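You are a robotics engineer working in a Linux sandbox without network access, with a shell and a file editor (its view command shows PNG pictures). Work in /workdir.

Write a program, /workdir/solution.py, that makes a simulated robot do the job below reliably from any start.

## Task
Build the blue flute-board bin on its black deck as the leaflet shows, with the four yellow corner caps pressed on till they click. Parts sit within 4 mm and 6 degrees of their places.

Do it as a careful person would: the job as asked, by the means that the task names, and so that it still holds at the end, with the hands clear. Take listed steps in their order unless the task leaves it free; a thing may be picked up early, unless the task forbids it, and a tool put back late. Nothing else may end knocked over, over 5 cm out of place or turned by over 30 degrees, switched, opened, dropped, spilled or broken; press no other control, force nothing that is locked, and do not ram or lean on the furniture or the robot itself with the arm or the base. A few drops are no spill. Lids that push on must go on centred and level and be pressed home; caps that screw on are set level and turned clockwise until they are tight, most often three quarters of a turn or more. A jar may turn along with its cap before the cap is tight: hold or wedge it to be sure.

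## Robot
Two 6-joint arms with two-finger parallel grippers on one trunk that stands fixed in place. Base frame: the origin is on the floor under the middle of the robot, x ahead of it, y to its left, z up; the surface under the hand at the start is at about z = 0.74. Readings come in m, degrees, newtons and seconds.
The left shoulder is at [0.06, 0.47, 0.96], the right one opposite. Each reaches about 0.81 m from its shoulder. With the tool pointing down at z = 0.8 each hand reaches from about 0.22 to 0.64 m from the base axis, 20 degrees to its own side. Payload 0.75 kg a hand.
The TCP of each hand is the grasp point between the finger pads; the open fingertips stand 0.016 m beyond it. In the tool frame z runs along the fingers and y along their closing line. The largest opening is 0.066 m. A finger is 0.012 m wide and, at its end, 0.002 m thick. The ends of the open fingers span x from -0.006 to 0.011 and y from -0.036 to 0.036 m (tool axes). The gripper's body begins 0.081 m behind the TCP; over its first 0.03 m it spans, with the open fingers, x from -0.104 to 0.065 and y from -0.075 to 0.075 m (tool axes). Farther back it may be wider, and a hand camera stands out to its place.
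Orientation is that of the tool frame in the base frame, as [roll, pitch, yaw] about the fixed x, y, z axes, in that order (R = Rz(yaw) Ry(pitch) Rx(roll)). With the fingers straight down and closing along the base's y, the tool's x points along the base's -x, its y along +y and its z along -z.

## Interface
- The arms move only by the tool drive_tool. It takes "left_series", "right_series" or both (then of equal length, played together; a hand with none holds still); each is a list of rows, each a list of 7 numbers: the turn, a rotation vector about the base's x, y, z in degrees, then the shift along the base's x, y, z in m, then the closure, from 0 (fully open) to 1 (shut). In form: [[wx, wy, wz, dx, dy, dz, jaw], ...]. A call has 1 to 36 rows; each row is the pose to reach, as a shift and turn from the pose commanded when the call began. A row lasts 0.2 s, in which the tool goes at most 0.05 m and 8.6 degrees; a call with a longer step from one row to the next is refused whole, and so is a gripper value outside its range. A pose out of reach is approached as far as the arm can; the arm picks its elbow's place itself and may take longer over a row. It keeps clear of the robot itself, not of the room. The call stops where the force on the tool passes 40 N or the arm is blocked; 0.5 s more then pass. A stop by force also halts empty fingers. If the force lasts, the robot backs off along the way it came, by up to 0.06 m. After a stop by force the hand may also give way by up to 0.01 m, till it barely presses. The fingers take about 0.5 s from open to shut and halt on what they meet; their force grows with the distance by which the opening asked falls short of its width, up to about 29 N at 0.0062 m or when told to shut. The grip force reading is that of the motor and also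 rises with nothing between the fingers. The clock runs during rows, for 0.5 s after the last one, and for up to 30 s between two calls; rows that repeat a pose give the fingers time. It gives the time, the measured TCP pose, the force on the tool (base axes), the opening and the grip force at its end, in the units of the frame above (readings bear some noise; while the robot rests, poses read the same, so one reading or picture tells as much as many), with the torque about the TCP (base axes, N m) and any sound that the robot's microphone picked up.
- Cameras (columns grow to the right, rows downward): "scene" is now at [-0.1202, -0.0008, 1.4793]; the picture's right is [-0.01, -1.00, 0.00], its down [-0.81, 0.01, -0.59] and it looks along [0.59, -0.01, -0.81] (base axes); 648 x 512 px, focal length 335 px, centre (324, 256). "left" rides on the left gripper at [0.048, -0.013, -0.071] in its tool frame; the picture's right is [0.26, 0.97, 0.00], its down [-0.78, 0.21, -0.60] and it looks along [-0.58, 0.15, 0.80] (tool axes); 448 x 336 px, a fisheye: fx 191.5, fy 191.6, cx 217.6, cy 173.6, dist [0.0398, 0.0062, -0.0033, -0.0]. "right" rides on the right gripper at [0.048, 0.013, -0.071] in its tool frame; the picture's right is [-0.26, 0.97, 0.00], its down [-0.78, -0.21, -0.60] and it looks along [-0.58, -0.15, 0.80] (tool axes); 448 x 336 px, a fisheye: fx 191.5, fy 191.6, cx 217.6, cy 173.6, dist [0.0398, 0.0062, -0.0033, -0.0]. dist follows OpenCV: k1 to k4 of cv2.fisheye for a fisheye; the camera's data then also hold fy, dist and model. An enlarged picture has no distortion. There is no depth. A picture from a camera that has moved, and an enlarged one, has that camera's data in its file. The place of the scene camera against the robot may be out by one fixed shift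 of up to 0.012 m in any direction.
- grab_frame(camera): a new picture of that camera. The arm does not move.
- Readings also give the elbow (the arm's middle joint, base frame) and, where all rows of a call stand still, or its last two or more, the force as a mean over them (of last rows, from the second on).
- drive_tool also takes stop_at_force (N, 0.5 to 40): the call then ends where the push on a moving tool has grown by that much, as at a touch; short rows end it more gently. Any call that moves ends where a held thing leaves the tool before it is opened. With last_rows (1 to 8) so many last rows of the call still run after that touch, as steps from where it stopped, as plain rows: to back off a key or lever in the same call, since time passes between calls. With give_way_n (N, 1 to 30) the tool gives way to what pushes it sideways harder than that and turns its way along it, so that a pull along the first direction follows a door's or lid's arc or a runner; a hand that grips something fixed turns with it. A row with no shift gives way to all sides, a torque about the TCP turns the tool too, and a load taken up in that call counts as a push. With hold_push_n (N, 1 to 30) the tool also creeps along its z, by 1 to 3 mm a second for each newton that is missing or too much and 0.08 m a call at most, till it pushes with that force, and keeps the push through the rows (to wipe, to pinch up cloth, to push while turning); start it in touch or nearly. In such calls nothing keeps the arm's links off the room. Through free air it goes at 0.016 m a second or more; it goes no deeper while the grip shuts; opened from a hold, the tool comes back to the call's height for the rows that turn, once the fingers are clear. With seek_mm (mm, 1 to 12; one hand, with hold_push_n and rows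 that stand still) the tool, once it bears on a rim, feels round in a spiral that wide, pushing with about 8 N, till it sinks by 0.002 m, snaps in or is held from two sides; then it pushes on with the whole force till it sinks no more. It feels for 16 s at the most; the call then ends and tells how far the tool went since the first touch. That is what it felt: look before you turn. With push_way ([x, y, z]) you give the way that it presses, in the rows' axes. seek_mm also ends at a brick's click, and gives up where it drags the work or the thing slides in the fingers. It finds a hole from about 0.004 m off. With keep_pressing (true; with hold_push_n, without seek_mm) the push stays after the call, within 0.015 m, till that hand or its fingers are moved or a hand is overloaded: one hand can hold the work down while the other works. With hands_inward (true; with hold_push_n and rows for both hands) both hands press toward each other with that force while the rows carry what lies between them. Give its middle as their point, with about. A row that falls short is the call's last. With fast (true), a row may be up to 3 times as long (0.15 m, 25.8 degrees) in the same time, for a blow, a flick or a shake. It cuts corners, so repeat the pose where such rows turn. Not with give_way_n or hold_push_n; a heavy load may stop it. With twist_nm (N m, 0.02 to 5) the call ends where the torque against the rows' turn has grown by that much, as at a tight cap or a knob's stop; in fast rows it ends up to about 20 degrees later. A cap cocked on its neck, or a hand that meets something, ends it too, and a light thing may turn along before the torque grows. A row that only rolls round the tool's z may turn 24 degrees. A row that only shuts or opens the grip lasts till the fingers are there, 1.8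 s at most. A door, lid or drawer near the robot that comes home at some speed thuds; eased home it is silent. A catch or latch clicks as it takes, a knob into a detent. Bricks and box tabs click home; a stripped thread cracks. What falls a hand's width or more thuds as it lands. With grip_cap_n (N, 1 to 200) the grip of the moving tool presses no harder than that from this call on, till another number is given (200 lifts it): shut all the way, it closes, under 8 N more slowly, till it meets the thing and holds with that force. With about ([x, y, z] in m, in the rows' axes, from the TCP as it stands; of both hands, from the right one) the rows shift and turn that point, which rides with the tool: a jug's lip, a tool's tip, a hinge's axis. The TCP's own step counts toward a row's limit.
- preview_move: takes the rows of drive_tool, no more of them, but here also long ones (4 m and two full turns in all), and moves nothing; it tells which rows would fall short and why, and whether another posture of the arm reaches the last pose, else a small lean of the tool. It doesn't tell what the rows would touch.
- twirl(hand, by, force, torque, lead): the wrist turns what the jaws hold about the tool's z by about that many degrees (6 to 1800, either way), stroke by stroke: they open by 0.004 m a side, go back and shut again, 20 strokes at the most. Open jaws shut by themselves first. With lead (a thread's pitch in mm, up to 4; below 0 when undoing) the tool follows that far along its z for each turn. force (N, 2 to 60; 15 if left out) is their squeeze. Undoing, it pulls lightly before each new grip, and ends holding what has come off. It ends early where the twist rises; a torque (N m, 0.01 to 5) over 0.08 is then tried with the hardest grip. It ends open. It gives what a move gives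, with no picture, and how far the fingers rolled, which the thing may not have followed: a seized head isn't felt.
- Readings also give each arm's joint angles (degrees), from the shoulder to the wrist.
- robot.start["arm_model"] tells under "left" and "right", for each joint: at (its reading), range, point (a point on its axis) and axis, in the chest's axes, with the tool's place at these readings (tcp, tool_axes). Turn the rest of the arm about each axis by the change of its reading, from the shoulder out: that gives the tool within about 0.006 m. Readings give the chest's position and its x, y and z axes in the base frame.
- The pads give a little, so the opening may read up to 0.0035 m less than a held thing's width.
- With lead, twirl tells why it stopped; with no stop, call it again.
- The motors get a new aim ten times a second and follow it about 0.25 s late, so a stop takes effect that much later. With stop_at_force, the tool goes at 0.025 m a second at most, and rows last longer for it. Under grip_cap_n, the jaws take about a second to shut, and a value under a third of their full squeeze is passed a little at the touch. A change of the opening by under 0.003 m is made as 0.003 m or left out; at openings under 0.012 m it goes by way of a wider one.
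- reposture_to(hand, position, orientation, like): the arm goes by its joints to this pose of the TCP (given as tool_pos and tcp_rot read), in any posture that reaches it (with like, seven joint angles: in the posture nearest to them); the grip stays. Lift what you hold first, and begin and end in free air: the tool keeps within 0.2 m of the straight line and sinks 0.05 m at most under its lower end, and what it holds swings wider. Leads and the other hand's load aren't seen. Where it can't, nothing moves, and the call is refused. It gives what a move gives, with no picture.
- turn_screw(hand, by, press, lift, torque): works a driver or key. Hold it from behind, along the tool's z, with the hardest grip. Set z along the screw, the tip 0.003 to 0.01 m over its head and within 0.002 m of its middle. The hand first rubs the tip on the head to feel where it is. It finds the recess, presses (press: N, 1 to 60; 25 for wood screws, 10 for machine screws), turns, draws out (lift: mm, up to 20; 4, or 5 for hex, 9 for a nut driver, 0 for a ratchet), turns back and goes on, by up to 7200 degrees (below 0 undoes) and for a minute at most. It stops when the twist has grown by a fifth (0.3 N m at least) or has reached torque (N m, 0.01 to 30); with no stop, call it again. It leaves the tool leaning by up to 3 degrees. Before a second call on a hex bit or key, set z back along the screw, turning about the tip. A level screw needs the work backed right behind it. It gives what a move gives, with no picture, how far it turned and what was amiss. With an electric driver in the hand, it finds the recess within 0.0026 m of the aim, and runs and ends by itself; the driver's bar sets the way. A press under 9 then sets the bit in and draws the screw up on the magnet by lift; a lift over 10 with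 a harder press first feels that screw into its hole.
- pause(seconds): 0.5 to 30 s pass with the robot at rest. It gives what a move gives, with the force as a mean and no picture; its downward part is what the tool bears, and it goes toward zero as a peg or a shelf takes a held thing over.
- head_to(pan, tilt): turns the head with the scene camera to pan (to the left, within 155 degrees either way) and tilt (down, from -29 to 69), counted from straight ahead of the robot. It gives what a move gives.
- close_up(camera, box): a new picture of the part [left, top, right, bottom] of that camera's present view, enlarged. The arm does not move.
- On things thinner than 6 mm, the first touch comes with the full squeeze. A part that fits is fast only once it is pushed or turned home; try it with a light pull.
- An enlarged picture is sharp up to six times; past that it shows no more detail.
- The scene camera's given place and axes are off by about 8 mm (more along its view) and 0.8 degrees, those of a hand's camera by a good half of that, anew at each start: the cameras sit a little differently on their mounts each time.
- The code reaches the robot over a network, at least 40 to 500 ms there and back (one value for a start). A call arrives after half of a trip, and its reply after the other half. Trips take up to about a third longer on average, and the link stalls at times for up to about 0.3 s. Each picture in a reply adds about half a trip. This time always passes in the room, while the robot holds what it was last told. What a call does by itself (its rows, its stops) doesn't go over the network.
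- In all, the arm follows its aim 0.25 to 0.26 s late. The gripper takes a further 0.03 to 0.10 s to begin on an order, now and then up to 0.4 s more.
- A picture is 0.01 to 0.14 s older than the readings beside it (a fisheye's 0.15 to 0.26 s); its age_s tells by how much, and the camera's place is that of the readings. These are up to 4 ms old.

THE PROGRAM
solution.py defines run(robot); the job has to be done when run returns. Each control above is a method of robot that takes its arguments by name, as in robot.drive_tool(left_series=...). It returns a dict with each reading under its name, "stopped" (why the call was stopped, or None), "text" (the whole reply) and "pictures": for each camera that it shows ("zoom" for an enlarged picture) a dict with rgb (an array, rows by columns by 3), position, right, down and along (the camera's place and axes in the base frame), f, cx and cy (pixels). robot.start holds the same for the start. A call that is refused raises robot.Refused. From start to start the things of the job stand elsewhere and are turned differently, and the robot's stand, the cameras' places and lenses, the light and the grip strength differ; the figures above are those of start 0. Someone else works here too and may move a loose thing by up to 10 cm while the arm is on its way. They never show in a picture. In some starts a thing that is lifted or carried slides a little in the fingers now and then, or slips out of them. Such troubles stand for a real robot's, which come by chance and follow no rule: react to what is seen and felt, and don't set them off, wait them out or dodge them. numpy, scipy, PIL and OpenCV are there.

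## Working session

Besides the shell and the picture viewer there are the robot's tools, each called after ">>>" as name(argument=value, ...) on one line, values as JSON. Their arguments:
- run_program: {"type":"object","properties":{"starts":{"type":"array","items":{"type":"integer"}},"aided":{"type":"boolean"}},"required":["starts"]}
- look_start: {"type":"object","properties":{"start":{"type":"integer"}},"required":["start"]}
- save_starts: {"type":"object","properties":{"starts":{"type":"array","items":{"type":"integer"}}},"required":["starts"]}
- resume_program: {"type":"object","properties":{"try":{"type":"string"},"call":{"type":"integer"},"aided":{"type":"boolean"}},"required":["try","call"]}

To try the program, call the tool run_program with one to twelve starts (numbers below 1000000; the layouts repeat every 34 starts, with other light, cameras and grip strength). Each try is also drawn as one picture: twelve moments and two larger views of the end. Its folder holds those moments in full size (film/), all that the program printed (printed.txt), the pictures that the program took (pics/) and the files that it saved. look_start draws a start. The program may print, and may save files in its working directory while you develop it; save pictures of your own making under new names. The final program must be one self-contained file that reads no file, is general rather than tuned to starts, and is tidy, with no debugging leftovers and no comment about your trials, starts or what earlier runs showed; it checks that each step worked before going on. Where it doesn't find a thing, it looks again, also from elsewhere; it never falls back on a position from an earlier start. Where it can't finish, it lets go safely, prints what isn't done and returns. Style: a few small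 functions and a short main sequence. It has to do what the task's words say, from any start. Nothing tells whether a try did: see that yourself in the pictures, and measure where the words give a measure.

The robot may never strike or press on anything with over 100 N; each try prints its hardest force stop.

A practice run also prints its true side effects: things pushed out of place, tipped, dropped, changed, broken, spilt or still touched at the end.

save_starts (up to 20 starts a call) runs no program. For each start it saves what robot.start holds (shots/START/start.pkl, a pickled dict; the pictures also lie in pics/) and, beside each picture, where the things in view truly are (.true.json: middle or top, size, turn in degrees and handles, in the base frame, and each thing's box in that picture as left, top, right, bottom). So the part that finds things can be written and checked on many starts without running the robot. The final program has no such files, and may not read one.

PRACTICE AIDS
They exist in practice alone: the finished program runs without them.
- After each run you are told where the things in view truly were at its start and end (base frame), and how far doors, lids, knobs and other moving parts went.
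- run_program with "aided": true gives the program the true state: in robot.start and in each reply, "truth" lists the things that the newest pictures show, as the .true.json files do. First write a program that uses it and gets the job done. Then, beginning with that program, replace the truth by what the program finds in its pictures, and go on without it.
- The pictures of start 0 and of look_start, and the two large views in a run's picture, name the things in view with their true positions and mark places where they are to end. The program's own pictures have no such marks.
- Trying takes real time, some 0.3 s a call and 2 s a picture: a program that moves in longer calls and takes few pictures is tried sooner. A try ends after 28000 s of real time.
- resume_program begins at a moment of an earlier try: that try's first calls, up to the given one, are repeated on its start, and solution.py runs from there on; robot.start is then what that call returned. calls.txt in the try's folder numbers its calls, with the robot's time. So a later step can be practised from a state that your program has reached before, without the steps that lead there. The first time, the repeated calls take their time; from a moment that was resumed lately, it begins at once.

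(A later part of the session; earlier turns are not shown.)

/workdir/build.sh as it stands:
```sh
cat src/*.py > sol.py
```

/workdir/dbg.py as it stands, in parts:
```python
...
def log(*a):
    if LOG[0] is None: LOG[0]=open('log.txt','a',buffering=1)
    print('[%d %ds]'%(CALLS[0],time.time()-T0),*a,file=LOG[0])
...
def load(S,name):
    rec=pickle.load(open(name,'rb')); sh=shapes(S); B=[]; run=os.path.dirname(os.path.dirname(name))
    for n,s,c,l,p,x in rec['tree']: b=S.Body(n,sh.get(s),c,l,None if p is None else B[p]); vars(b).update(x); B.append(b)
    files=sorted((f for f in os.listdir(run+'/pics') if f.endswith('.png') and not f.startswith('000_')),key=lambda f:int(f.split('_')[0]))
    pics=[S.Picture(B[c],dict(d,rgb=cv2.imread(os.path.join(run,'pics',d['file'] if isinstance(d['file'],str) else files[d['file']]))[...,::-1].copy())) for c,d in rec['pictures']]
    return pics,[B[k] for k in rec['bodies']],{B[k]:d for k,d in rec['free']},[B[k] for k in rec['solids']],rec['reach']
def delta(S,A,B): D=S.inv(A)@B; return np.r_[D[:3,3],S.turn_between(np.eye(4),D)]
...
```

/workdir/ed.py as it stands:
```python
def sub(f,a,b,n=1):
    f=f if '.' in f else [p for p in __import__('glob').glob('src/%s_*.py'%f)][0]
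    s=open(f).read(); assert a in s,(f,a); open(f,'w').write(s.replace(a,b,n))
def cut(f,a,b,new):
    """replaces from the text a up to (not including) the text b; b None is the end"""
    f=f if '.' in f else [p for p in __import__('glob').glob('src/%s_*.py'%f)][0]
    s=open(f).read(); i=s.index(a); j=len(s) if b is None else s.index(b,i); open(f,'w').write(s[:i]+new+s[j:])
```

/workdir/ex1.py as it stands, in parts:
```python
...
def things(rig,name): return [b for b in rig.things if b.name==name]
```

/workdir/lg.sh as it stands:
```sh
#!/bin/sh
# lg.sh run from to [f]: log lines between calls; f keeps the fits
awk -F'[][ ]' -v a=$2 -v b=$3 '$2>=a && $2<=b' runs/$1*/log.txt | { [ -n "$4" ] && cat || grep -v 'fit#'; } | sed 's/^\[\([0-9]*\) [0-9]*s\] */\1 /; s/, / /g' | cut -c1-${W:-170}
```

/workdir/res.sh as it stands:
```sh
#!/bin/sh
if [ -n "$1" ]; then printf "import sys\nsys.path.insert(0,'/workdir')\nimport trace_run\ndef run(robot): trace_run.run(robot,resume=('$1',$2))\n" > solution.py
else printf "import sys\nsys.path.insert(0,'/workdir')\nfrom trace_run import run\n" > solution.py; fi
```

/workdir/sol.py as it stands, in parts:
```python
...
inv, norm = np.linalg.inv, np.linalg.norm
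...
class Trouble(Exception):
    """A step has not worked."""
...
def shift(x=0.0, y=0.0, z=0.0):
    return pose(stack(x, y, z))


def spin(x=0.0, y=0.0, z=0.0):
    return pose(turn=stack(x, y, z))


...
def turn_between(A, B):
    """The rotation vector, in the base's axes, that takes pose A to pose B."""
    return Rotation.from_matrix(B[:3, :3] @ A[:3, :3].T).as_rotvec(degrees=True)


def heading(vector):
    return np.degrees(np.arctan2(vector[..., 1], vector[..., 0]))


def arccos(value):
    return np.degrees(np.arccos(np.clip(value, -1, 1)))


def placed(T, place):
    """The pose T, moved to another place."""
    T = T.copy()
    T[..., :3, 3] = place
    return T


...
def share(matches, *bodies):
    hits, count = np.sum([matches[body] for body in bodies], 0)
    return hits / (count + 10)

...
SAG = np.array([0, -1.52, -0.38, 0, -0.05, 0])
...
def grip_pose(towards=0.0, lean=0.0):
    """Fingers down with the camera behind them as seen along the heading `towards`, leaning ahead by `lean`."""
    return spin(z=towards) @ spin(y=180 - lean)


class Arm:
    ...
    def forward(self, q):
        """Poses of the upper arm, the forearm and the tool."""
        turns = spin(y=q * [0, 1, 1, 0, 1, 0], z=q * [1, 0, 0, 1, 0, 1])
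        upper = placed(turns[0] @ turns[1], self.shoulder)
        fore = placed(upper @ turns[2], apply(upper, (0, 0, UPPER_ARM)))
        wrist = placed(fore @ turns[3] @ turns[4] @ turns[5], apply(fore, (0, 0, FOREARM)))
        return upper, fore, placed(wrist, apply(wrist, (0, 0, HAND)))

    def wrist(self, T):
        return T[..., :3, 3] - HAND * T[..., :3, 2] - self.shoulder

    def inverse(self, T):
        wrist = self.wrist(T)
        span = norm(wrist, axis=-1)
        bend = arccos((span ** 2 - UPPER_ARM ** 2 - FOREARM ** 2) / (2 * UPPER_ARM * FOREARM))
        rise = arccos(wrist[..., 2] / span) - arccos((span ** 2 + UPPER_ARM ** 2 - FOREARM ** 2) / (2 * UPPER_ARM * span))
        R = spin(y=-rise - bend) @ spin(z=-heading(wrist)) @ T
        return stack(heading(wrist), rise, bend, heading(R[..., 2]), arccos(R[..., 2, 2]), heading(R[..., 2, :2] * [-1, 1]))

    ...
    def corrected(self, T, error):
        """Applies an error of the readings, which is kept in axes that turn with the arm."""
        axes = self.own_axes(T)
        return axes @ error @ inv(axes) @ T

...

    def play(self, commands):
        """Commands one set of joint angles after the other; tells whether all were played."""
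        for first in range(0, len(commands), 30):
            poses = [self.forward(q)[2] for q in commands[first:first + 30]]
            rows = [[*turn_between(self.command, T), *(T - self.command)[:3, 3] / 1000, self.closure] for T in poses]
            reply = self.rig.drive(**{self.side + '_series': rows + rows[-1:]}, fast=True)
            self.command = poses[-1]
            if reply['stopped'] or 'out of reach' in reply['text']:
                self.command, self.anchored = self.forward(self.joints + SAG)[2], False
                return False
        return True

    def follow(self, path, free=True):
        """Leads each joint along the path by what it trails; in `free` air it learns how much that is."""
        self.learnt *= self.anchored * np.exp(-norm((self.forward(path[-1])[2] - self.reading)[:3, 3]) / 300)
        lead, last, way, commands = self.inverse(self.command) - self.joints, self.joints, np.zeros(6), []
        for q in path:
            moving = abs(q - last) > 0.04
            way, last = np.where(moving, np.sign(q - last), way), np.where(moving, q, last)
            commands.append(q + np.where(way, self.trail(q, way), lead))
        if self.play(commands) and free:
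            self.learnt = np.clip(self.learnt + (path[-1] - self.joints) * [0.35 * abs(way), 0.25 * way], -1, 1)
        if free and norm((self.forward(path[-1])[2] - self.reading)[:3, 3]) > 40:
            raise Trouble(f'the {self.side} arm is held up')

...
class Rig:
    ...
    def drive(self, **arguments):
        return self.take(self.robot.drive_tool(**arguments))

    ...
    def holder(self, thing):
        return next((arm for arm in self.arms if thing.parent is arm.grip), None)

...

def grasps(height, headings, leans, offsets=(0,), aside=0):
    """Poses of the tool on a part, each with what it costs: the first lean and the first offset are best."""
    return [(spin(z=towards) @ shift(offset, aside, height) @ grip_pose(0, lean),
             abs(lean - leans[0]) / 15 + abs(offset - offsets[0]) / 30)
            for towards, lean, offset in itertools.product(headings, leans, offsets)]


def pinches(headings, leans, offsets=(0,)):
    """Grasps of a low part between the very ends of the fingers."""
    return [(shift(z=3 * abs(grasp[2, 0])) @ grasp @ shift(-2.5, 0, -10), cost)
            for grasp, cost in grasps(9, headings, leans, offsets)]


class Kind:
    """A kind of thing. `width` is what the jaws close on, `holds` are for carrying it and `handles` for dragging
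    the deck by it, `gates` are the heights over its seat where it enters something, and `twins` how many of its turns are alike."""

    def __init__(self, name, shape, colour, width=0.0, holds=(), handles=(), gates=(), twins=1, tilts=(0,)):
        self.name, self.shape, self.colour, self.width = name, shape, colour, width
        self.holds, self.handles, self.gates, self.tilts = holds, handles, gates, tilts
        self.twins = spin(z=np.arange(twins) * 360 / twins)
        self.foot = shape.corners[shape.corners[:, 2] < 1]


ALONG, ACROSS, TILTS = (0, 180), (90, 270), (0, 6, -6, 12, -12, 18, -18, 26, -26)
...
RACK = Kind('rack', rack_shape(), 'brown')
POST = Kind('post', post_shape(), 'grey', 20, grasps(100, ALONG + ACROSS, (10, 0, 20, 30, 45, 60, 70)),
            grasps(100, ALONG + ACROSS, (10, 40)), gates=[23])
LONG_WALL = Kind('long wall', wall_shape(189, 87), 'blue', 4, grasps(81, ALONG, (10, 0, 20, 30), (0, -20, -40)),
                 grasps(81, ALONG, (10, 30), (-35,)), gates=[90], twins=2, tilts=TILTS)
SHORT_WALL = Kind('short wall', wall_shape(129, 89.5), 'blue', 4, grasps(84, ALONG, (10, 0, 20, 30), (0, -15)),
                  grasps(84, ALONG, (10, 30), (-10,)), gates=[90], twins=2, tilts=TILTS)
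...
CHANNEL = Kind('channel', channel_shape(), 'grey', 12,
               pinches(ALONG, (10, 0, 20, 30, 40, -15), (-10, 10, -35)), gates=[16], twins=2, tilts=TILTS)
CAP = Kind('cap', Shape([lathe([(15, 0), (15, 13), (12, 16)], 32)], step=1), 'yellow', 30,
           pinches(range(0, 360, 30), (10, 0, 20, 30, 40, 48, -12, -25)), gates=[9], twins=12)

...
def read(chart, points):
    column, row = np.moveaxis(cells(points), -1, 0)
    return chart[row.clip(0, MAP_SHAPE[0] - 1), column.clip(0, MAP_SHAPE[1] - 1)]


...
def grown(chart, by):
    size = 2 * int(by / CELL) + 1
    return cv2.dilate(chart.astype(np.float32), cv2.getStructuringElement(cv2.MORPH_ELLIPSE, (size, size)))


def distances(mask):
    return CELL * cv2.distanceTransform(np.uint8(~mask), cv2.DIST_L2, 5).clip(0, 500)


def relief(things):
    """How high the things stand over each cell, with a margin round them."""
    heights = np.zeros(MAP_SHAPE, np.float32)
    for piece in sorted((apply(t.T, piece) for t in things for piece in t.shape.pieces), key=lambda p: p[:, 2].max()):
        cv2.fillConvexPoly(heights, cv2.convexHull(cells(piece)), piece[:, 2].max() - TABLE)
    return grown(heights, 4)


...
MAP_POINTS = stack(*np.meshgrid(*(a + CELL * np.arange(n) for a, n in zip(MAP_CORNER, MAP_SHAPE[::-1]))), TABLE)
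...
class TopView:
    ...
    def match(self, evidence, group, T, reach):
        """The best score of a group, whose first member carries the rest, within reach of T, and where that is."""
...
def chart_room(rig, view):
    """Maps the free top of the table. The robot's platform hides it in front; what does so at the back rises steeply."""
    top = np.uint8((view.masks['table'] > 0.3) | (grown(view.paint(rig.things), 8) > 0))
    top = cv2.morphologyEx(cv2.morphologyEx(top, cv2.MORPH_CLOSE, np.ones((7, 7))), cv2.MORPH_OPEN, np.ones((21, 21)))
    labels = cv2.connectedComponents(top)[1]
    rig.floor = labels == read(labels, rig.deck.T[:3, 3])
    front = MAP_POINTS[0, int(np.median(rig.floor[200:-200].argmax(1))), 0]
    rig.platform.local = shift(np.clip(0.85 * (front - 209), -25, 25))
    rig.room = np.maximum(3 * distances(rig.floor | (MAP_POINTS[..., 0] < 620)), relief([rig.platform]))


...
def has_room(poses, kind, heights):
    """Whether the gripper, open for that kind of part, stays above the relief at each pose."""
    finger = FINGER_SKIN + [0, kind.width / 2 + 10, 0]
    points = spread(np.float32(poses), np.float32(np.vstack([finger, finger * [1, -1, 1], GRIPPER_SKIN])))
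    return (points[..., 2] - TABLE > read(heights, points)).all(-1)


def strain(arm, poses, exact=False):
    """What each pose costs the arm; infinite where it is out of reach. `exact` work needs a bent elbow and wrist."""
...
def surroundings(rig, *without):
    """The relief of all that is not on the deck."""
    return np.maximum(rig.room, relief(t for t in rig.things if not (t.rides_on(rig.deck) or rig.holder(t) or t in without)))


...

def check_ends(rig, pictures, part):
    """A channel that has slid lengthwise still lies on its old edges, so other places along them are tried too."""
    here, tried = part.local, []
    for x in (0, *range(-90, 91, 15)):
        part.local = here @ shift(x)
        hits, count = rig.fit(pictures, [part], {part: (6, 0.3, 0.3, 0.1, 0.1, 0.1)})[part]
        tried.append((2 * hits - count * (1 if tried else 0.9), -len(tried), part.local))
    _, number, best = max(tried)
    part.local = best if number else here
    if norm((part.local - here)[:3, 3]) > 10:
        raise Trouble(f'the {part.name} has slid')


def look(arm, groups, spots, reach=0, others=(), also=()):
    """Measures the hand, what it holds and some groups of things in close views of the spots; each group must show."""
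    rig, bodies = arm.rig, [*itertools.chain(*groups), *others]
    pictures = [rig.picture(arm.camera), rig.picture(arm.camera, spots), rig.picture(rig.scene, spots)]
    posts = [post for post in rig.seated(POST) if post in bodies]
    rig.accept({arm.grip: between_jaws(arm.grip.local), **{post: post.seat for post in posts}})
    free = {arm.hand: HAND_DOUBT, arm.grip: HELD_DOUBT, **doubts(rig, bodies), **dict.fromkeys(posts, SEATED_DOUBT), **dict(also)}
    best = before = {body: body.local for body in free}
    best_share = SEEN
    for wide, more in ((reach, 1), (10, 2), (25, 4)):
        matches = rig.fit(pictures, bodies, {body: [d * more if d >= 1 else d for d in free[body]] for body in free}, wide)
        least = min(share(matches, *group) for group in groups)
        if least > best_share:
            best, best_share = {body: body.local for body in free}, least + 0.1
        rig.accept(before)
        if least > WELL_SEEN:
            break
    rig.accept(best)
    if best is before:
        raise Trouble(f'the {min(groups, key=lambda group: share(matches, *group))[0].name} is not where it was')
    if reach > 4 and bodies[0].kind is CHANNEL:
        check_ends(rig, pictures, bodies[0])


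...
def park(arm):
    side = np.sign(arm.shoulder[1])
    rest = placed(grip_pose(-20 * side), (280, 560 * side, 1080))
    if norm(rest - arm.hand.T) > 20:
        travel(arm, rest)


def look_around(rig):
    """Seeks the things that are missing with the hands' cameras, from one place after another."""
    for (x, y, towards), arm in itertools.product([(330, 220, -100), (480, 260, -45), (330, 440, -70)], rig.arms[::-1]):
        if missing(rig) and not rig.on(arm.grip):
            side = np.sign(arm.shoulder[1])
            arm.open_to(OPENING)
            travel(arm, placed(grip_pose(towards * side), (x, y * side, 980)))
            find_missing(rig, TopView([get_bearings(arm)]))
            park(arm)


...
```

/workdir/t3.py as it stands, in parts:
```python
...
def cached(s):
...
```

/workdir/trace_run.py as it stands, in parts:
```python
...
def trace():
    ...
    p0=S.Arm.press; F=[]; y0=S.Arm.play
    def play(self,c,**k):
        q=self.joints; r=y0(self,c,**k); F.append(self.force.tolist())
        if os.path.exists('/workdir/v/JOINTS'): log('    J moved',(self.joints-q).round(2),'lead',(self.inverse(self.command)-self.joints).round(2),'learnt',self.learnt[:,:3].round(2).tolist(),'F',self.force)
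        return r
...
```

```bash
cd /workdir && rm -f v/HOOK.py v/STOP v/JOINTS && cat ed.py t3.py && cp -r src v/src_034 && python3 - <<'E'
from ed import *
sub('h',"rest = placed(grip_pose(-20 * side), (280, 560 * side, 1080))","rest = placed(grip_pose(-20 * side), (250, 400 * side, 1130))")
sub('h',"(330, 440, -70)]","(310, 420, -70)]")
sub('f','''    """Maps the free top of the table. The robot's platform hides it in front; what does so at the back rises steeply."""''',
'''    """Maps the free top of the table, and what rises round it: the robot's platform, the leaflet and the room's walls."""''')
sub('f',"    rig.room = np.maximum(3 * distances(rig.floor | (MAP_POINTS[..., 0] < 620)), relief([rig.platform]))",
"""    behind = distances(rig.floor | (MAP_POINTS[..., 0] < 620))
    beside = (grown(rig.floor, 20).max(1, keepdims=True) == 0) & (MAP_POINTS[..., 0] > 380)
    rig.room = np.max([3 * behind, np.float32(600) * beside, relief([rig.platform])], 0)""")
sub('d','''def pinches(headings, leans, offsets=(0,)):
    """Grasps of a low part between the very ends of the fingers."""
    return [(shift(z=3 * abs(grasp[2, 0])) @ grasp @ shift(-2.5, 0, -10), cost)
            for grasp, cost in grasps(9, headings, leans, offsets)]''','''def pinches(*arguments):
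    """Grasps that place the very ends of the fingers, for a part that is low or narrow."""
    return [(shift(z=3 * abs(grasp[2, 0])) @ grasp @ shift(-2.5, 0, -10), cost) for grasp, cost in grasps(*arguments)]''')
sub('d',"pinches(ALONG, (10,","pinches(9, ALONG, (10,")
sub('d',"pinches(range(0, 360, 30)","pinches(9, range(0, 360, 30)")
sub('d',"20, grasps(100, ALONG + ACROSS, (10, 0, 20, 30, 45, 60, 70))","20, pinches(81, ALONG + ACROSS, (10, 0, 20, 30, 45, 60, 70))")
sub('d',"grasps(100, ALONG + ACROSS, (10, 40))","pinches(88, ALONG + ACROSS, (10, 40))")
sub('d',"4, grasps(81, ALONG, (10, 0, 20, 30), (0, -20, -40))","4, grasps(72, ALONG, (10, 0, 20, 30), (0, -20, -40))")
sub('d',"4, grasps(84, ALONG, (10, 0, 20, 30), (0, -15))","4, grasps(75, ALONG, (10, 0, 20, 30), (0, -15))")
E
sh build.sh; cp sol.py v/sol_new.py; (cat v/src_034/*.py > sol.py; python3 t3.py 0 1 3 5 6 8 9 12 16 17 18 19 > v/t3_old.txt 2>&1; cp v/sol_new.py sol.py;  python3 t3.py 0 1 3 5 6 8 9 12 16 17 18 19 > v/t3_new.txt 2>&1) ; tail -30 v/t3_old.txt | cut -c1-250; tail -30 v/t3_new.txt | cut -c1-250
```

```text
def sub(f,a,b,n=1):
    f=f if '.' in f else [p for p in __import__('glob').glob('src/%s_*.py'%f)][0]
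    s=open(f).read(); assert a in s,(f,a); open(f,'w').write(s.replace(a,b,n))
def cut(f,a,b,new):
    """replaces from the text a up to (not including) the text b; b None is the end"""
    f=f if '.' in f else [p for p in __import__('glob').glob('src/%s_*.py'%f)][0]
    s=open(f).read(); i=s.index(a); j=len(s) if b is None else s.index(b,i); open(f,'w').write(s[:i]+new+s[j:])
"""kinematic dry run of the planner from the recorded surveys"""
from t5 import *
def cached(s):
    f=f'v/rig{s}.pkl'; names=dbg.named(S); ids={id(v):k for k,v in names.items()}
    class Pk(pickle.Pickler):
        def persistent_id(s,o): return ids.get(id(o))
    class Un(pickle.Unpickler):
        def persistent_load(s,k): return names[k]
    if s not in ALL:
        import off; rig,tr=off.load(s); off.from_truth(rig,tr); chart_room(rig,TopView([rig.scene.first])); o=cached(0); rig.floor,rig.room=o.floor,o.room; return rig
    if not os.path.exists(f):
        rig,_=replay(s); del rig.picture; rig.robot=None; rig.shown=None; Pk(open(f,'wb')).dump(rig)
    rig=Un(open(f,'rb')).load()
    for arm in rig.arms: arm.error=np.eye(4) if os.environ.get('NOERR') else arm.error
    return rig
def dry(s,verbose=False):
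    rig=cached(s); out=[]; lean=lambda w:round(float(arccos(-w.grasp[2,2])))
    W=[0]
    def take(w): W[0]=w; out.append('%s%s%d%s'%(w.arm.side[0].upper(),w.part.name[:2],lean(w),'t%d'%w.tilt if w.tilt else ''))
    def insert(arm,part,seat):
        q=arm.joints_for(rig.deck.T@seat@shift(z=part.kind.gates[0])@W[0].grasp); out[-1]+='(b%d p%d)'%(q[2],q[4]) if q[2]<33 or q[4]<28 else ''; part.parent,part.local,part.seat=rig.deck,seat,seat
    def lay(arm,part,spot): part.local=spot; out[-1]+='>aside'
    def drag(w,path): rig.deck.local=path[-1]; out.append('[%s%s]'%(w.arm.side[0].upper(),w.part.name[:2]))
    S.take,S.insert,S.lay_down,S.drag=take,insert,lay,drag; S.look_around=lambda r:None; t=time.time()
    try:
        for _ in range(45):
            kind,seats=open_seats(rig)
            if not seats: break
            advance(rig,kind,seats)
        else: out.append('LOOP')
    except Trouble as e: out.append('TROUBLE '+str(e)+str([p.T[:2,3].round().tolist() for p in rig.all(kind) if p.parent is not rig.deck]))
    print(s,'%.0fs'%(time.time()-t),'n=%d'%len(out),' '.join(out),flush=True); return rig
if __name__=='__main__':
    for s in map(int,sys.argv[1:]): dry(s)
0 22s n=19 Rpo10 [Lde] Rpo20 Rpo30 [Rpo] Rpo45 Llo10 Llo10 Lsh10 [Rpo] Lsh10 Ldi10 Rch20 Rch20 Rca10 Rca10 Lca30 [Lsh] Lca30
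1 18s n=20 Rpo20 [Lde] Rpo10 Rpo10 [Lpo] Rpo10 Llo10 Llo10 Lsh10 [Rpo] Lsh10 Ldi10 Rch10 Rch20 Rca10 Rca10 [Lsh] Rca40(b31 p39) [Lsh] Lca0
3 24s n=19 Rpo10 Rpo30 [Lpo] Rpo10 Rpo10 Llo10 [Llo] Llo10 Lsh10 [Lsh] Lsh10 Ldi10 Rch20 Rch20 Rca10 Rca10 Lca48 [Lsh] Rca20
5 7s n=5 Rpo30 [Lde] Rpo30 Rpo45 TROUBLE no post can be taken[[693.0, -103.0]]
6 10s n=18 Rpo10 Rpo20 [Lpo] Rpo10 Rpo10 Llo10 Llo10 Lsh10 Lsh10 Ldi10 Rch30t-12 [Lsh] Lch10 Lca10 Rca20 Lca30 [Lsh] Rca25
8 19s n=18 Rpo20 Rpo45 [Lpo] Rpo10 [Lpo] Rpo10 Llo10 Llo10 Lsh10 Lsh10 Ldi10 Rch30 Lch40 Rca20 Rca40 [Lsh] Rca30 Rca30
9 26s n=21 Rpo10 Rpo20(b31 p69) [Rpo] Rpo20 [Lde] Rpo20 [Lpo] Llo10 Llo10 Lsh10 [Llo] Lsh10 Ldi10 [Llo] Rch20 [Lsh] Rch20 Rca10 Rca30 Rca40 Lca40
12 35s n=23 Rpo30 [Lde] Rpo45 [Lpo] Rpo30 [Lpo] Rpo30 [Lpo] Llo20 [Lpo] Llo10 Lsh10 [Lsh] Lsh10 Ldi20 Lch20t-12 [Lsh] Rch10 Rca10 Lca10 Lca20 [Rsh] Rca20
16 26s n=21 Rpo30 [Lpo] Rpo30 [Lpo] Rpo30 [Lpo] Rpo30 Llo10 [Llo] Llo10 Lsh10 Lsh30 Ldi10 Lch15 Lch40 Lca20 Lca30 [Lsh] Rca40 [Lsh] Lca40
17 17s n=19 Lpo20 Rpo45 [Lpo] Rpo30 [Lpo] Rpo30 Llo10 Llo10 Lsh10 Lsh10 Ldi10 Lch10 [Lsh] Rch40t12 Rca30 Lca30 [Lsh] Rca10 Rca10
18 9s n=19 Rpo20 [Lpo] Rpo10 Rpo20 [Lpo] Rpo30 Llo10 Llo10 Lsh10 [Lsh] Lsh10 Ldi10 Rch30 [Lsh] Rch10 Rca10 Rca20 Rca40 TROUBLE no cap can be taken[]
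19 17s n=19 Rpo30 [Lde] Rpo30 Rpo30 [Lpo] Rpo30 Llo10 Llo10t6 Lsh10 [Llo] Lsh10 Ldi10 Lch30 [Lsh] Rch20 Rca10 Rca20 Lca20 Rca48
0 18s n=18 Rpo10 [Lde] Rpo20 Rpo30 [Lpo] Rpo45 Llo10 Llo10 Lsh10 [Rpo] Lsh10 Ldi10 Rch20 Rch20 Rca10 Rca10 Lca30 Rca48
1 19s n=20 Rpo20 [Lde] Rpo10 Rpo10 [Lpo] Rpo10 Llo10 Llo10 Lsh10 [Rpo] Lsh10 Ldi10 Rch10 Rch20 Rca10 Rca10 [Lsh] Rca40(b31 p39) [Lsh] Lca0
3 22s n=19 Rpo10 Rpo30 [Lpo] Rpo10 Rpo10 Llo10 [Llo] Llo10 Lsh10 [Lsh] Lsh10 Ldi10 Rch20 Rch20 Rca10 Rca10 Lca48 [Lsh] Rca20
5 4s n=5 Rpo30 [Lde] Rpo30 Rpo45 TROUBLE no post can be taken[[693.0, -103.0]]
6 10s n=18 Rpo10 Rpo20 [Lpo] Rpo20 Rpo20 Llo0 Llo10 Lsh10 Lsh10 Ldi10 Lch10 [Lsh] Rch10t-12 Rca10 Rca20 Lca40 [Rsh] Rca25
8 16s n=19 Rpo20 [Lpo] Rpo10 [Lpo] Rpo10 Rpo20 Llo10 Llo10 Lsh10 Lsh10 Ldi10 Rch30 Lch40 Rca20 Rca30 [Lsh] Lca0 [Lsh] Rca40
9 24s n=21 Rpo10 Rpo20(b32 p67) [Rpo] Rpo20 [Lde] Rpo20 [Lpo] Llo10 Llo10 Lsh10 [Llo] Lsh10 Ldi10 [Llo] Rch20 [Lsh] Rch20 Rca10 Rca30 Rca40 Lca40
12 26s n=22 Rpo30 [Lde] Rpo45 [Lpo] Rpo30 [Lpo] Rpo30 Llo10 [Llo] Llo10 Lsh10 [Lsh] Lsh10 Ldi20 Lch20t-12 [Lsh] Rch10 Rca10 Lca10 Lca20 [Rsh] Rca20
16 21s n=20 Rpo30 [Lpo] Rpo30 [Lpo] Rpo30 [Lpo] Rpo30 Llo10 Llo20 Lsh10 [Llo] Lsh10 Ldi10 Lch15 Lch40 Lca20 Lca30 Rca40(b28 p45) [Lsh] Lca30
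17 17s n=19 Lpo20 Lpo30 [Lpo] Rpo30 [Lpo] Rpo30 Llo10 Llo10 Lsh10 Lsh10 Ldi10 Lch10 [Lsh] Rch40t12 Rca30 Lca30 [Lsh] Rca10 Rca10
18 9s n=19 Rpo20 [Lpo] Rpo10 Rpo20 [Lpo] Rpo30 Llo10 Llo10 Lsh10 [Lsh] Lsh10 Ldi10 Rch30 [Lsh] Rch10 Rca10 Rca20 Rca40 TROUBLE no cap can be taken[]
19 16s n=19 Rpo30 [Lde] Rpo30 Rpo30 [Lpo] Rpo30 Llo10 Llo10t6 Lsh10 [Llo] Lsh10 Ldi10 Lch30 [Lsh] Rch20 Rca10 Rca20 Lca20 Rca48
```

```bash
cd /workdir && cat > t16.py <<'E'
from t3 import *
rig=cached(5)
np.set_printoptions(linewidth=200,suppress=True,precision=0)
posts=sorted(rig.all(POST),key=lambda p:p.T[1,3]); print([(p.T[:2,3],heading(p.T[:3,0])) for p in posts]); part=posts[-1]
for p in posts[:-1]: rig.things.remove(p)
for arm in rig.arms:
    print(arm.side,TR.v6(arm.error))
    for grasp,c in POST.holds:
        T=part.T@grasp; aim=arm.corrected(T,inv(arm.error)); span=norm(arm.wrist(aim))
        if span<640: print(' lean %.0f head %.0f span %.0f'%(arccos(-grasp[2,2]),heading(-T[:3,0]),span),arm.inverse(aim),has_room(T,POST,surroundings(rig,part)),has_room(T,POST,rig.room),strain(arm,T[None]))
E
python3 t16.py; W=200 ./lg.sh 034_start39 0 400 | grep 'TAKE\|DRAG'
```

```text
[(array([ 677., -268.]), np.float64(-5.668427782712354)), (array([ 683., -213.]), np.float64(-95.2359883743784)), (array([ 688., -158.]), np.float64(-5.810032573139432)), (array([ 693., -103.]), np.float64(-95.1930990087894))]
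left [0.0, 0.0, 0.0, -0.0, 0.0, -0.0]
right [0.0, 0.0, 0.0, 0.0, -0.0, 0.0]
 lean 45 head -5 span 619 [ 38.  88.   0. -34.  61.  52.] True True [inf]
 lean 60 head -5 span 595 [ 40.  81.  22. -60.  45.  78.] True True [inf]
 lean 70 head -5 span 586 [ 41.  81.  29. -82.  43.  99.] True True [inf]
14 TAKE right post (650,-232,-95) lean 30 head -5 tilt 0 cost 1.3
89 DRAG left post (308,74,-9) lean 10 head -9 tilt 0 cost 0.0 (418,128,-9) -> (354,122,-90) 11
119 TAKE right post (644,-286,-6) lean 20 head -6 tilt 0 cost 1.0
188 TAKE right post (655,-177,-6) lean 45 head -6 tilt 0 cost 2.5
266 DRAG left post (433,33,93) lean 10 head -87 tilt 0 cost 0.0 (357,129,-87) -> (462,104,27) 15
300 TAKE right post (660,-122,-95) lean 60 head -5 tilt 0 cost 4.6
387 TAKE left long wall (632,382,-80) lean 10 head -80 tilt 0 cost 0.7
```

```bash
cd /workdir && cat solution.py && ls v/HOOK.py v/STOP v/JOINTS 2>&1; diff <(cat src/*.py) sol.py && echo built; python3 - <<'E'
import json,pickle
for t in json.load(open('shots/5/pics/000_scene.true.json'))['things']:
    if 'post' in t['name']: print(t['centre'],t['yaw'])
st=pickle.load(open('shots/5/start.pkl','rb')); print(st['arm_model']['right']['range'],st['arm_model']['right']['point'][:3])
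E
grep -h 'out of reach' runs/*/log.txt | cut -c1-260 | sort | uniq | head; grep -l 'out of reach' runs/*/log.txt; W=200 ./lg.sh 028_start5 0 470 | grep 'TAKE\|DRAG\|says'
```

```text
import sys
sys.path.insert(0,'/workdir')
import trace_run
def run(robot): trace_run.run(robot,resume=('034_start52',10))
ls: cannot access 'v/HOOK.py': No such file or directory
ls: cannot access 'v/STOP': No such file or directory
ls: cannot access 'v/JOINTS': No such file or directory
built
[0.677, -0.114, 0.806] -96.0
[0.672, -0.169, 0.806] -6.0
[0.666, -0.224, 0.806] -96.0
[0.66, -0.278, 0.806] -6.0
[[-175.0, 175.0], [-104.0, 70.0], [0.0, 0.0], [2.0, 178.0], [-175.0, 175.0], [-105.0, 126.0], [-175.0, 175.0]] [[0.06, -0.47, -0.0481], [0.06, -0.47, 0.0], [0.06, -0.47, 0.0]]
[1106 1250s]   says ['left hand out of reach, approached as far as the arm can: row 1 (row 1: joint 2 at its end (1 is at the shoulder); short by 0.006 m and 0.0 degrees)']
[1107 1251s]   says ['left hand out of reach, approached as far as the arm can: row 1 (row 1: joint 2 at its end (1 is at the shoulder); short by 0.008 m and 1.0 degrees)']
[1108 1251s]   says ['left hand out of reach, approached as far as the arm can: row 1 (row 1: joint 2 at its end (1 is at the shoulder); short by 0.008 m and 1.0 degrees)']
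[1112 1253s]   says ['left hand out of reach, approached as far as the arm can: row 1 (row 1: joint 2 at its end (1 is at the shoulder); short by 0.008 m and 1.0 degrees)']
[1113 1253s]   says ['left hand out of reach, approached as far as the arm can: row 1 (row 1: joint 2 at its end (1 is at the shoulder); short by 0.008 m and 1.0 degrees)']
[1114 1253s]   says ['left hand out of reach, approached as far as the arm can: row 1 (row 1: joint 2 at its end (1 is at the shoulder); short by 0.008 m and 1.0 degrees)']
[1115 1254s]   says ['left hand out of reach, approached as far as the arm can: row 1 (row 1: joint 2 at its end (1 is at the shoulder); short by 0.008 m and 2.0 degrees)']
[204 187s]   says ['right hand out of reach, approached as far as the arm can: row 13 (row 13: the arm is stretched; short by 0.004 m and 4.0 degrees)'] | stopped: None
[205 188s]   says ['right hand out of reach, approached as far as the arm can: row 4 (row 4: the arm is stretched; short by 0.004 m and 3.0 degrees)'] | stopped: None
[207 189s]   says ['right hand out of reach, approached as far as the arm can: row 3 (row 3: the arm is stretched; short by 0.003 m and 6.0 degrees)'] | stopped: None
runs/014_start2/log.txt
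runs/029_start6/log.txt
runs/031_start15/log.txt
12 TAKE right post (683,-212,-95) lean 45 head -5 tilt 0 cost 2.4
181 DRAG left post (339,88,-8) lean 10 head -8 tilt 0 cost 0.0 (448,144,172) -> (408,158,90) 10
210 TAKE right post (678,-267,-5) lean 30 head -5 tilt 0 cost 1.3
277 TAKE right post (688,-158,-6) lean 45 head -6 tilt 0 cost 2.8
340 DRAG left post (342,258,-87) lean 10 head -87 tilt 0 cost 0.0 (418,162,93) -> (462,122,-162) 13
370 TAKE right post (692,-102,-98) lean 60 head -8 tilt 0 cost 5.3
433 TAKE left long wall (665,402,-80) lean 10 head -80 tilt -6 cost 2.2
```

```bash
cd /workdir && python3 - <<'E'
from ed import *
cut('d','def grasps(','class Kind:','''def grasps(heights, headings, leans, offsets=(0,), aside=0):
    """Poses of the tool on a part, each with what it costs: the first height, lean and offset are best."""
    return [(spin(z=towards) @ shift(offset, aside, height) @ grip_pose(0, lean),
             abs(height - heights[0]) / 8 + abs(lean - leans[0]) / 15 + abs(offset - offsets[0]) / 30)
            for height, towards, lean, offset in itertools.product(heights, headings, leans, offsets)]


def pinches(*arguments):
    """Grasps that place the very ends of the fingers, for a part that is low or narrow."""
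    return [(shift(z=3 * abs(grasp[2, 0])) @ grasp @ shift(-2.5, 0, -10), cost) for grasp, cost in grasps(*arguments)]


''')
import re
s=open('src/d_parts.py').read()
s=re.sub(r'(grasps|pinches)\((\d+),',r'\1([\2],',s)
s=s.replace('pinches([81],','pinches([81, 97],')
open('src/d_parts.py','w').write(s)

cut('h','def check_ends(','def look(','''def find_ends(rig, pictures, part, slides):
    """A long part that has slid lengthwise still lies on its old edges, so these slides are tried; gives how far it is."""
    here, tried = part.local, []
    doubt = np.r_[0.3 + np.ptp(slides[:, :3, 3], axis=0) / len(slides) / 2, 0.1, 0.1, 0.1]
    for slide in (np.eye(4), *slides):
        part.local = here @ slide
        hits, count = rig.fit(pictures, [part], {part: doubt})[part]
        tried.append((2 * hits - count * (1 if tried else 0.9), -len(tried), part.local))
    _, number, best = max(tried)
    part.local = best if number else here
    return norm((part.local - here)[:3, 3])


''')
sub('h',"""    best = before = {body: body.local for body in free}
""","""    if reach > 4 and bodies[0].kind is POST and rig.holder(bodies[0]):
        find_ends(rig, pictures[:2], bodies[0], shift(z=range(-36, 0, 4)))
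    best = before = {body: body.local for body in free}
""")
sub('h',"""    if reach > 4 and bodies[0].kind is CHANNEL:
        check_ends(rig, pictures, bodies[0])
""","""    if reach > 4 and bodies[0].kind is CHANNEL and find_ends(rig, pictures, bodies[0], shift(range(-90, 91, 15))) > 10:
        raise Trouble('the channel has slid')
""")
cut('c','    def play(','    def follow(','''    def play(self, commands, free=False):
        """Commands one set of joint angles after the other; tells whether all were played."""
        for first in range(0, len(commands), 30):
            poses = [self.forward(q)[2] for q in commands[first:first + 30]]
            rows = [[*turn_between(self.command, T), *(T - self.command)[:3, 3] / 1000, self.closure] for T in poses]
            reply = self.rig.drive(**{self.side + '_series': rows + rows[-1:]}, fast=True)
            self.command = poses[-1]
            if reply['stopped'] or 'out of reach' in reply['text']:
                self.command, self.anchored = self.forward(self.joints + SAG)[2], False
                if reply['stopped'] and (free or 'left the tool' in reply['text']):
                    raise Trouble(f'the {self.side} arm has stopped: {reply["stopped"]}')
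                return False
        return True

''')
sub('c',"if self.play(commands) and free:","if self.play(commands, free) and free:")
sub('trace_run.py',"def play(self,c,**k):\n        q=self.joints; r=y0(self,c,**k)","def play(self,c,*a,**k):\n        q=self.joints; r=y0(self,c,*a,**k)")
E
sh build.sh; sed -n 1,50p src/d_parts.py | tail -28
cat > t16.py <<'E'
import dbg,sol as S,numpy as np,glob,time,re
from sol import *
class R:
    def __init__(s,solids): s.s=solids
    def fit(s,p,b,f,reach=0): return fit(p,b,f,s.s,reach)
for run,n in [('034_start52',30),('034_start52',121),('035_start52',28)]+[(r,None) for r in ('034_start48','031_start15','031_start12','034_start53','034_start50')]:
    ns=[n] if n else sorted({int(m[2]):m for m in [re.match(r'\[(\d+) .*fit#(\d+) \S+ po=\S+ \|',l) for l in open(f'runs/{run}/log.txt')][::-1] if m}.items() and {int(m[1]):int(m[2]) for m in [re.match(r'\[(\d+) .*fit#(\d+) \S+ po=\S+ \|',l) for l in open(f'runs/{run}/log.txt')][::-1] if m}.values())
    for n in ns:
        pics,bodies,free,solids,reach=dbg.load(S,f'runs/{run}/ov/{n:03d}.pkl'); t=time.time()
        d=find_ends(R(solids),pics[:2],bodies[0],shift(z=range(-36,0,4))); b0={b:b.local for b in free}
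        r=fit(pics,bodies,free,solids,reach); print(run,n,'%.1fs slide %.1f share %.2f'%(time.time()-t,d,share(r,bodies[0])),[dbg.delta(S,b0[b],b.local).round(1).tolist() for b in free])
E
python3 t16.py
```

```text
        self.holds, self.handles, self.gates, self.tilts = holds, handles, gates, tilts
        self.twins = spin(z=np.arange(twins) * 360 / twins)
        self.foot = shape.corners[shape.corners[:, 2] < 1]


ALONG, ACROSS, TILTS = (0, 180), (90, 270), (0, 6, -6, 12, -12, 18, -18, 26, -26)
SILLS = [grasp for side in (1, -1) for grasp in grasps([27], ALONG, (10, 30, 45), (-50,), 70 * side)
         + grasps([27], ACROSS, (10, 30, 45), (-25,), 100 * side)]
DECK = Kind('deck', deck_shape(), 'black', 7.7, handles=SILLS, twins=2)
STAND = Kind('stand', Shape([box((-110, 110), (-30, 30), (0, 24))]), 'brown')
RACK = Kind('rack', rack_shape(), 'brown')
POST = Kind('post', post_shape(), 'grey', 20, pinches([81, 97], ALONG + ACROSS, (10, 0, 20, 30, 45, 60, 70)),
            pinches([88], ALONG + ACROSS, (10, 40)), gates=[23])
LONG_WALL = Kind('long wall', wall_shape(189, 87), 'blue', 4, grasps([72], ALONG, (10, 0, 20, 30), (0, -20, -40)),
                 grasps([81], ALONG, (10, 30), (-35,)), gates=[90], twins=2, tilts=TILTS)
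SHORT_WALL = Kind('short wall', wall_shape(129, 89.5), 'blue', 4, grasps([75], ALONG, (10, 0, 20, 30), (0, -15)),
                  grasps([84], ALONG, (10, 30), (-10,)), gates=[90], twins=2, tilts=TILTS)
DIVIDER = Kind('divider', SHORT_WALL.shape, 'blue', 4, SHORT_WALL.holds, gates=[110, 22], twins=2, tilts=TILTS)
CHANNEL = Kind('channel', channel_shape(), 'grey', 12,
               pinches([9], ALONG, (10, 0, 20, 30, 40, -15), (-10, 10, -35)), gates=[16], twins=2, tilts=TILTS)
CAP = Kind('cap', Shape([lathe([(15, 0), (15, 13), (12, 16)], 32)], step=1), 'yellow', 30,
           pinches([9], range(0, 360, 30), (10, 0, 20, 30, 40, 48, -12, -25)), gates=[9], twins=12)

CORNERS = shift([-100, 100, 100, -100], [-70, -70, 70, 70]) @ spin(z=[0, 90, 180, 270])
STEPS = [(POST, CORNERS @ shift(z=5.9)),
         (LONG_WALL, shift(0, [-70, 70], 28)),
         (SHORT_WALL, shift([-100, 100], 0, 28) @ spin(z=90)),
         (DIVIDER, shift([0], 0, 5.9) @ spin(z=90)),
034_start52 30 0.7s slide 27.3 share 0.72 [[-1.0, -0.2, -0.3, 0.7, -0.3, -0.1], [2.3, -0.2, -5.9, -0.5, -5.0, 0.3]]
034_start52 121 0.6s slide 0.0 share 0.51 [[-0.5, -2.9, -0.5, 0.1, -0.2, -0.1], [2.9, 2.6, -2.7, 0.1, -0.1, 0.5]]
035_start52 28 0.7s slide 23.8 share 0.69 [[-1.2, -0.4, -0.3, 0.6, -0.5, -0.1], [0.9, 0.0, -2.4, -0.1, -3.2, -0.1]]
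034_start48 16 0.8s slide 0.0 share 0.77 [[0.0, 0.4, -0.1, -0.2, -0.1, -0.2], [0.3, -0.0, -0.2, -0.2, -0.7, 0.1]]
034_start48 38 0.7s slide 13.6 share 0.85 [[-0.7, -0.3, -0.3, -0.2, -0.3, 0.1], [0.6, 0.1, -0.9, 0.0, -1.0, -0.1]]
034_start48 72 0.8s slide 0.0 share 0.78 [[-0.6, -0.2, -0.5, -0.0, -0.2, -0.1], [0.3, 0.0, -0.5, -0.3, -0.8, -0.3]]
034_start48 109 0.8s slide 0.0 share 0.83 [[-0.3, 1.2, -1.3, -0.4, 0.3, -0.1], [0.1, 0.1, -0.2, 0.3, -0.4, -0.2]]
031_start15 28 0.9s slide 13.6 share 0.81 [[-0.6, -0.5, -0.4, 0.2, -0.1, 0.1], [0.4, -0.1, -1.0, -0.4, -1.7, -0.1]]
031_start15 50 0.9s slide 0.0 share 0.85 [[-0.4, -0.4, -0.2, 0.1, 0.0, -0.0], [-0.4, -0.1, -0.7, -0.0, -0.8, -0.1]]
031_start15 85 0.8s slide 0.0 share 0.78 [[-0.0, -0.4, -0.2, -0.2, -0.2, 0.0], [0.1, -0.1, -0.0, 0.4, -0.6, -0.3]]
031_start15 98 0.3s slide 0.0 share 0.88 [[0.1, -0.1, 0.0, -0.1, 0.1, 0.2]]
031_start15 110 0.3s slide 0.0 share 0.88 [[0.2, -0.1, 0.0, -0.0, 0.0, 0.1]]
031_start15 122 0.3s slide 0.0 share 0.91 [[0.2, -0.1, 0.0, -0.0, 0.0, 0.1]]
031_start15 133 0.8s slide 0.0 share 0.86 [[-0.3, -0.2, -0.2, 0.4, -0.1, 0.2], [0.1, 0.1, -0.2, 0.5, -0.9, -0.2]]
031_start12 16 0.9s slide 0.0 share 0.86 [[-0.2, 0.4, 0.2, 0.1, -0.0, -0.2], [-0.2, 0.1, -0.8, 0.7, -0.6, -0.7]]
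031_start12 51 0.8s slide 0.0 share 0.78 [[-0.6, 0.4, 0.2, -0.0, -0.1, -0.0], [-0.2, 0.0, -0.4, 0.1, -0.6, 0.1]]
031_start12 87 0.8s slide 0.0 share 0.83 [[-0.3, 0.2, 0.0, 0.1, -0.0, -0.2], [0.1, -0.0, -0.7, 0.6, -0.4, -0.0]]
031_start12 105 0.3s slide 0.0 share 0.91 [[0.0, 0.1, 0.0, 0.1, 0.1, -0.1]]
031_start12 117 0.3s slide 0.0 share 0.92 [[0.1, 0.0, 0.0, 0.1, 0.0, -0.0]]
031_start12 128 0.8s slide 11.4 share 0.79 [[-0.7, 0.0, -0.0, 0.1, -0.2, -0.1], [0.8, 0.1, -1.1, -0.3, -2.2, 0.1]]
034_start53 16 0.8s slide 0.0 share 0.89 [[-0.5, -0.5, -0.4, 0.1, -0.1, -0.2], [0.3, 0.0, -0.5, -0.5, -0.6, 0.4]]
034_start53 51 0.8s slide 0.0 share 0.92 [[-0.7, -0.4, -0.4, -0.0, -0.1, -0.1], [-0.2, 0.2, 0.0, 0.4, -0.4, -0.4]]
034_start53 74 0.7s slide 0.0 share 0.91 [[-0.9, -0.6, -0.6, -0.1, -0.2, -0.1], [0.2, 0.2, -0.0, 0.6, -0.5, -0.5]]
034_start53 111 0.8s slide 0.0 share 0.91 [[-1.4, -0.5, -1.0, 0.0, -0.1, -0.2], [0.6, 0.2, 0.2, 0.3, -0.5, -0.2]]
034_start50 16 0.8s slide 0.0 share 0.83 [[0.3, 0.8, 0.0, -0.5, -0.1, 0.0], [-0.0, 0.2, -0.3, 0.5, -0.7, -0.1]]
034_start50 51 0.9s slide 0.0 share 0.85 [[0.5, 1.2, -0.1, -0.5, 0.1, -0.2], [-0.2, 0.4, -0.3, 1.3, -0.8, -0.7]]
034_start50 90 0.9s slide 0.0 share 0.79 [[0.8, 1.3, 0.1, -0.2, 0.0, -0.2], [-1.5, 0.1, -0.5, 0.1, -0.6, -0.9]]
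034_start50 127 0.9s slide 0.0 share 0.79 [[1.1, 0.7, -0.0, -0.4, 0.2, -0.0], [-0.5, 0.0, 0.3, -0.1, -0.7, -1.2]]
```

```bash
cd /workdir && sh build.sh && ./res.sh && cat solution.py
```

```text
import sys
sys.path.insert(0,'/workdir')
from trace_run import run
```

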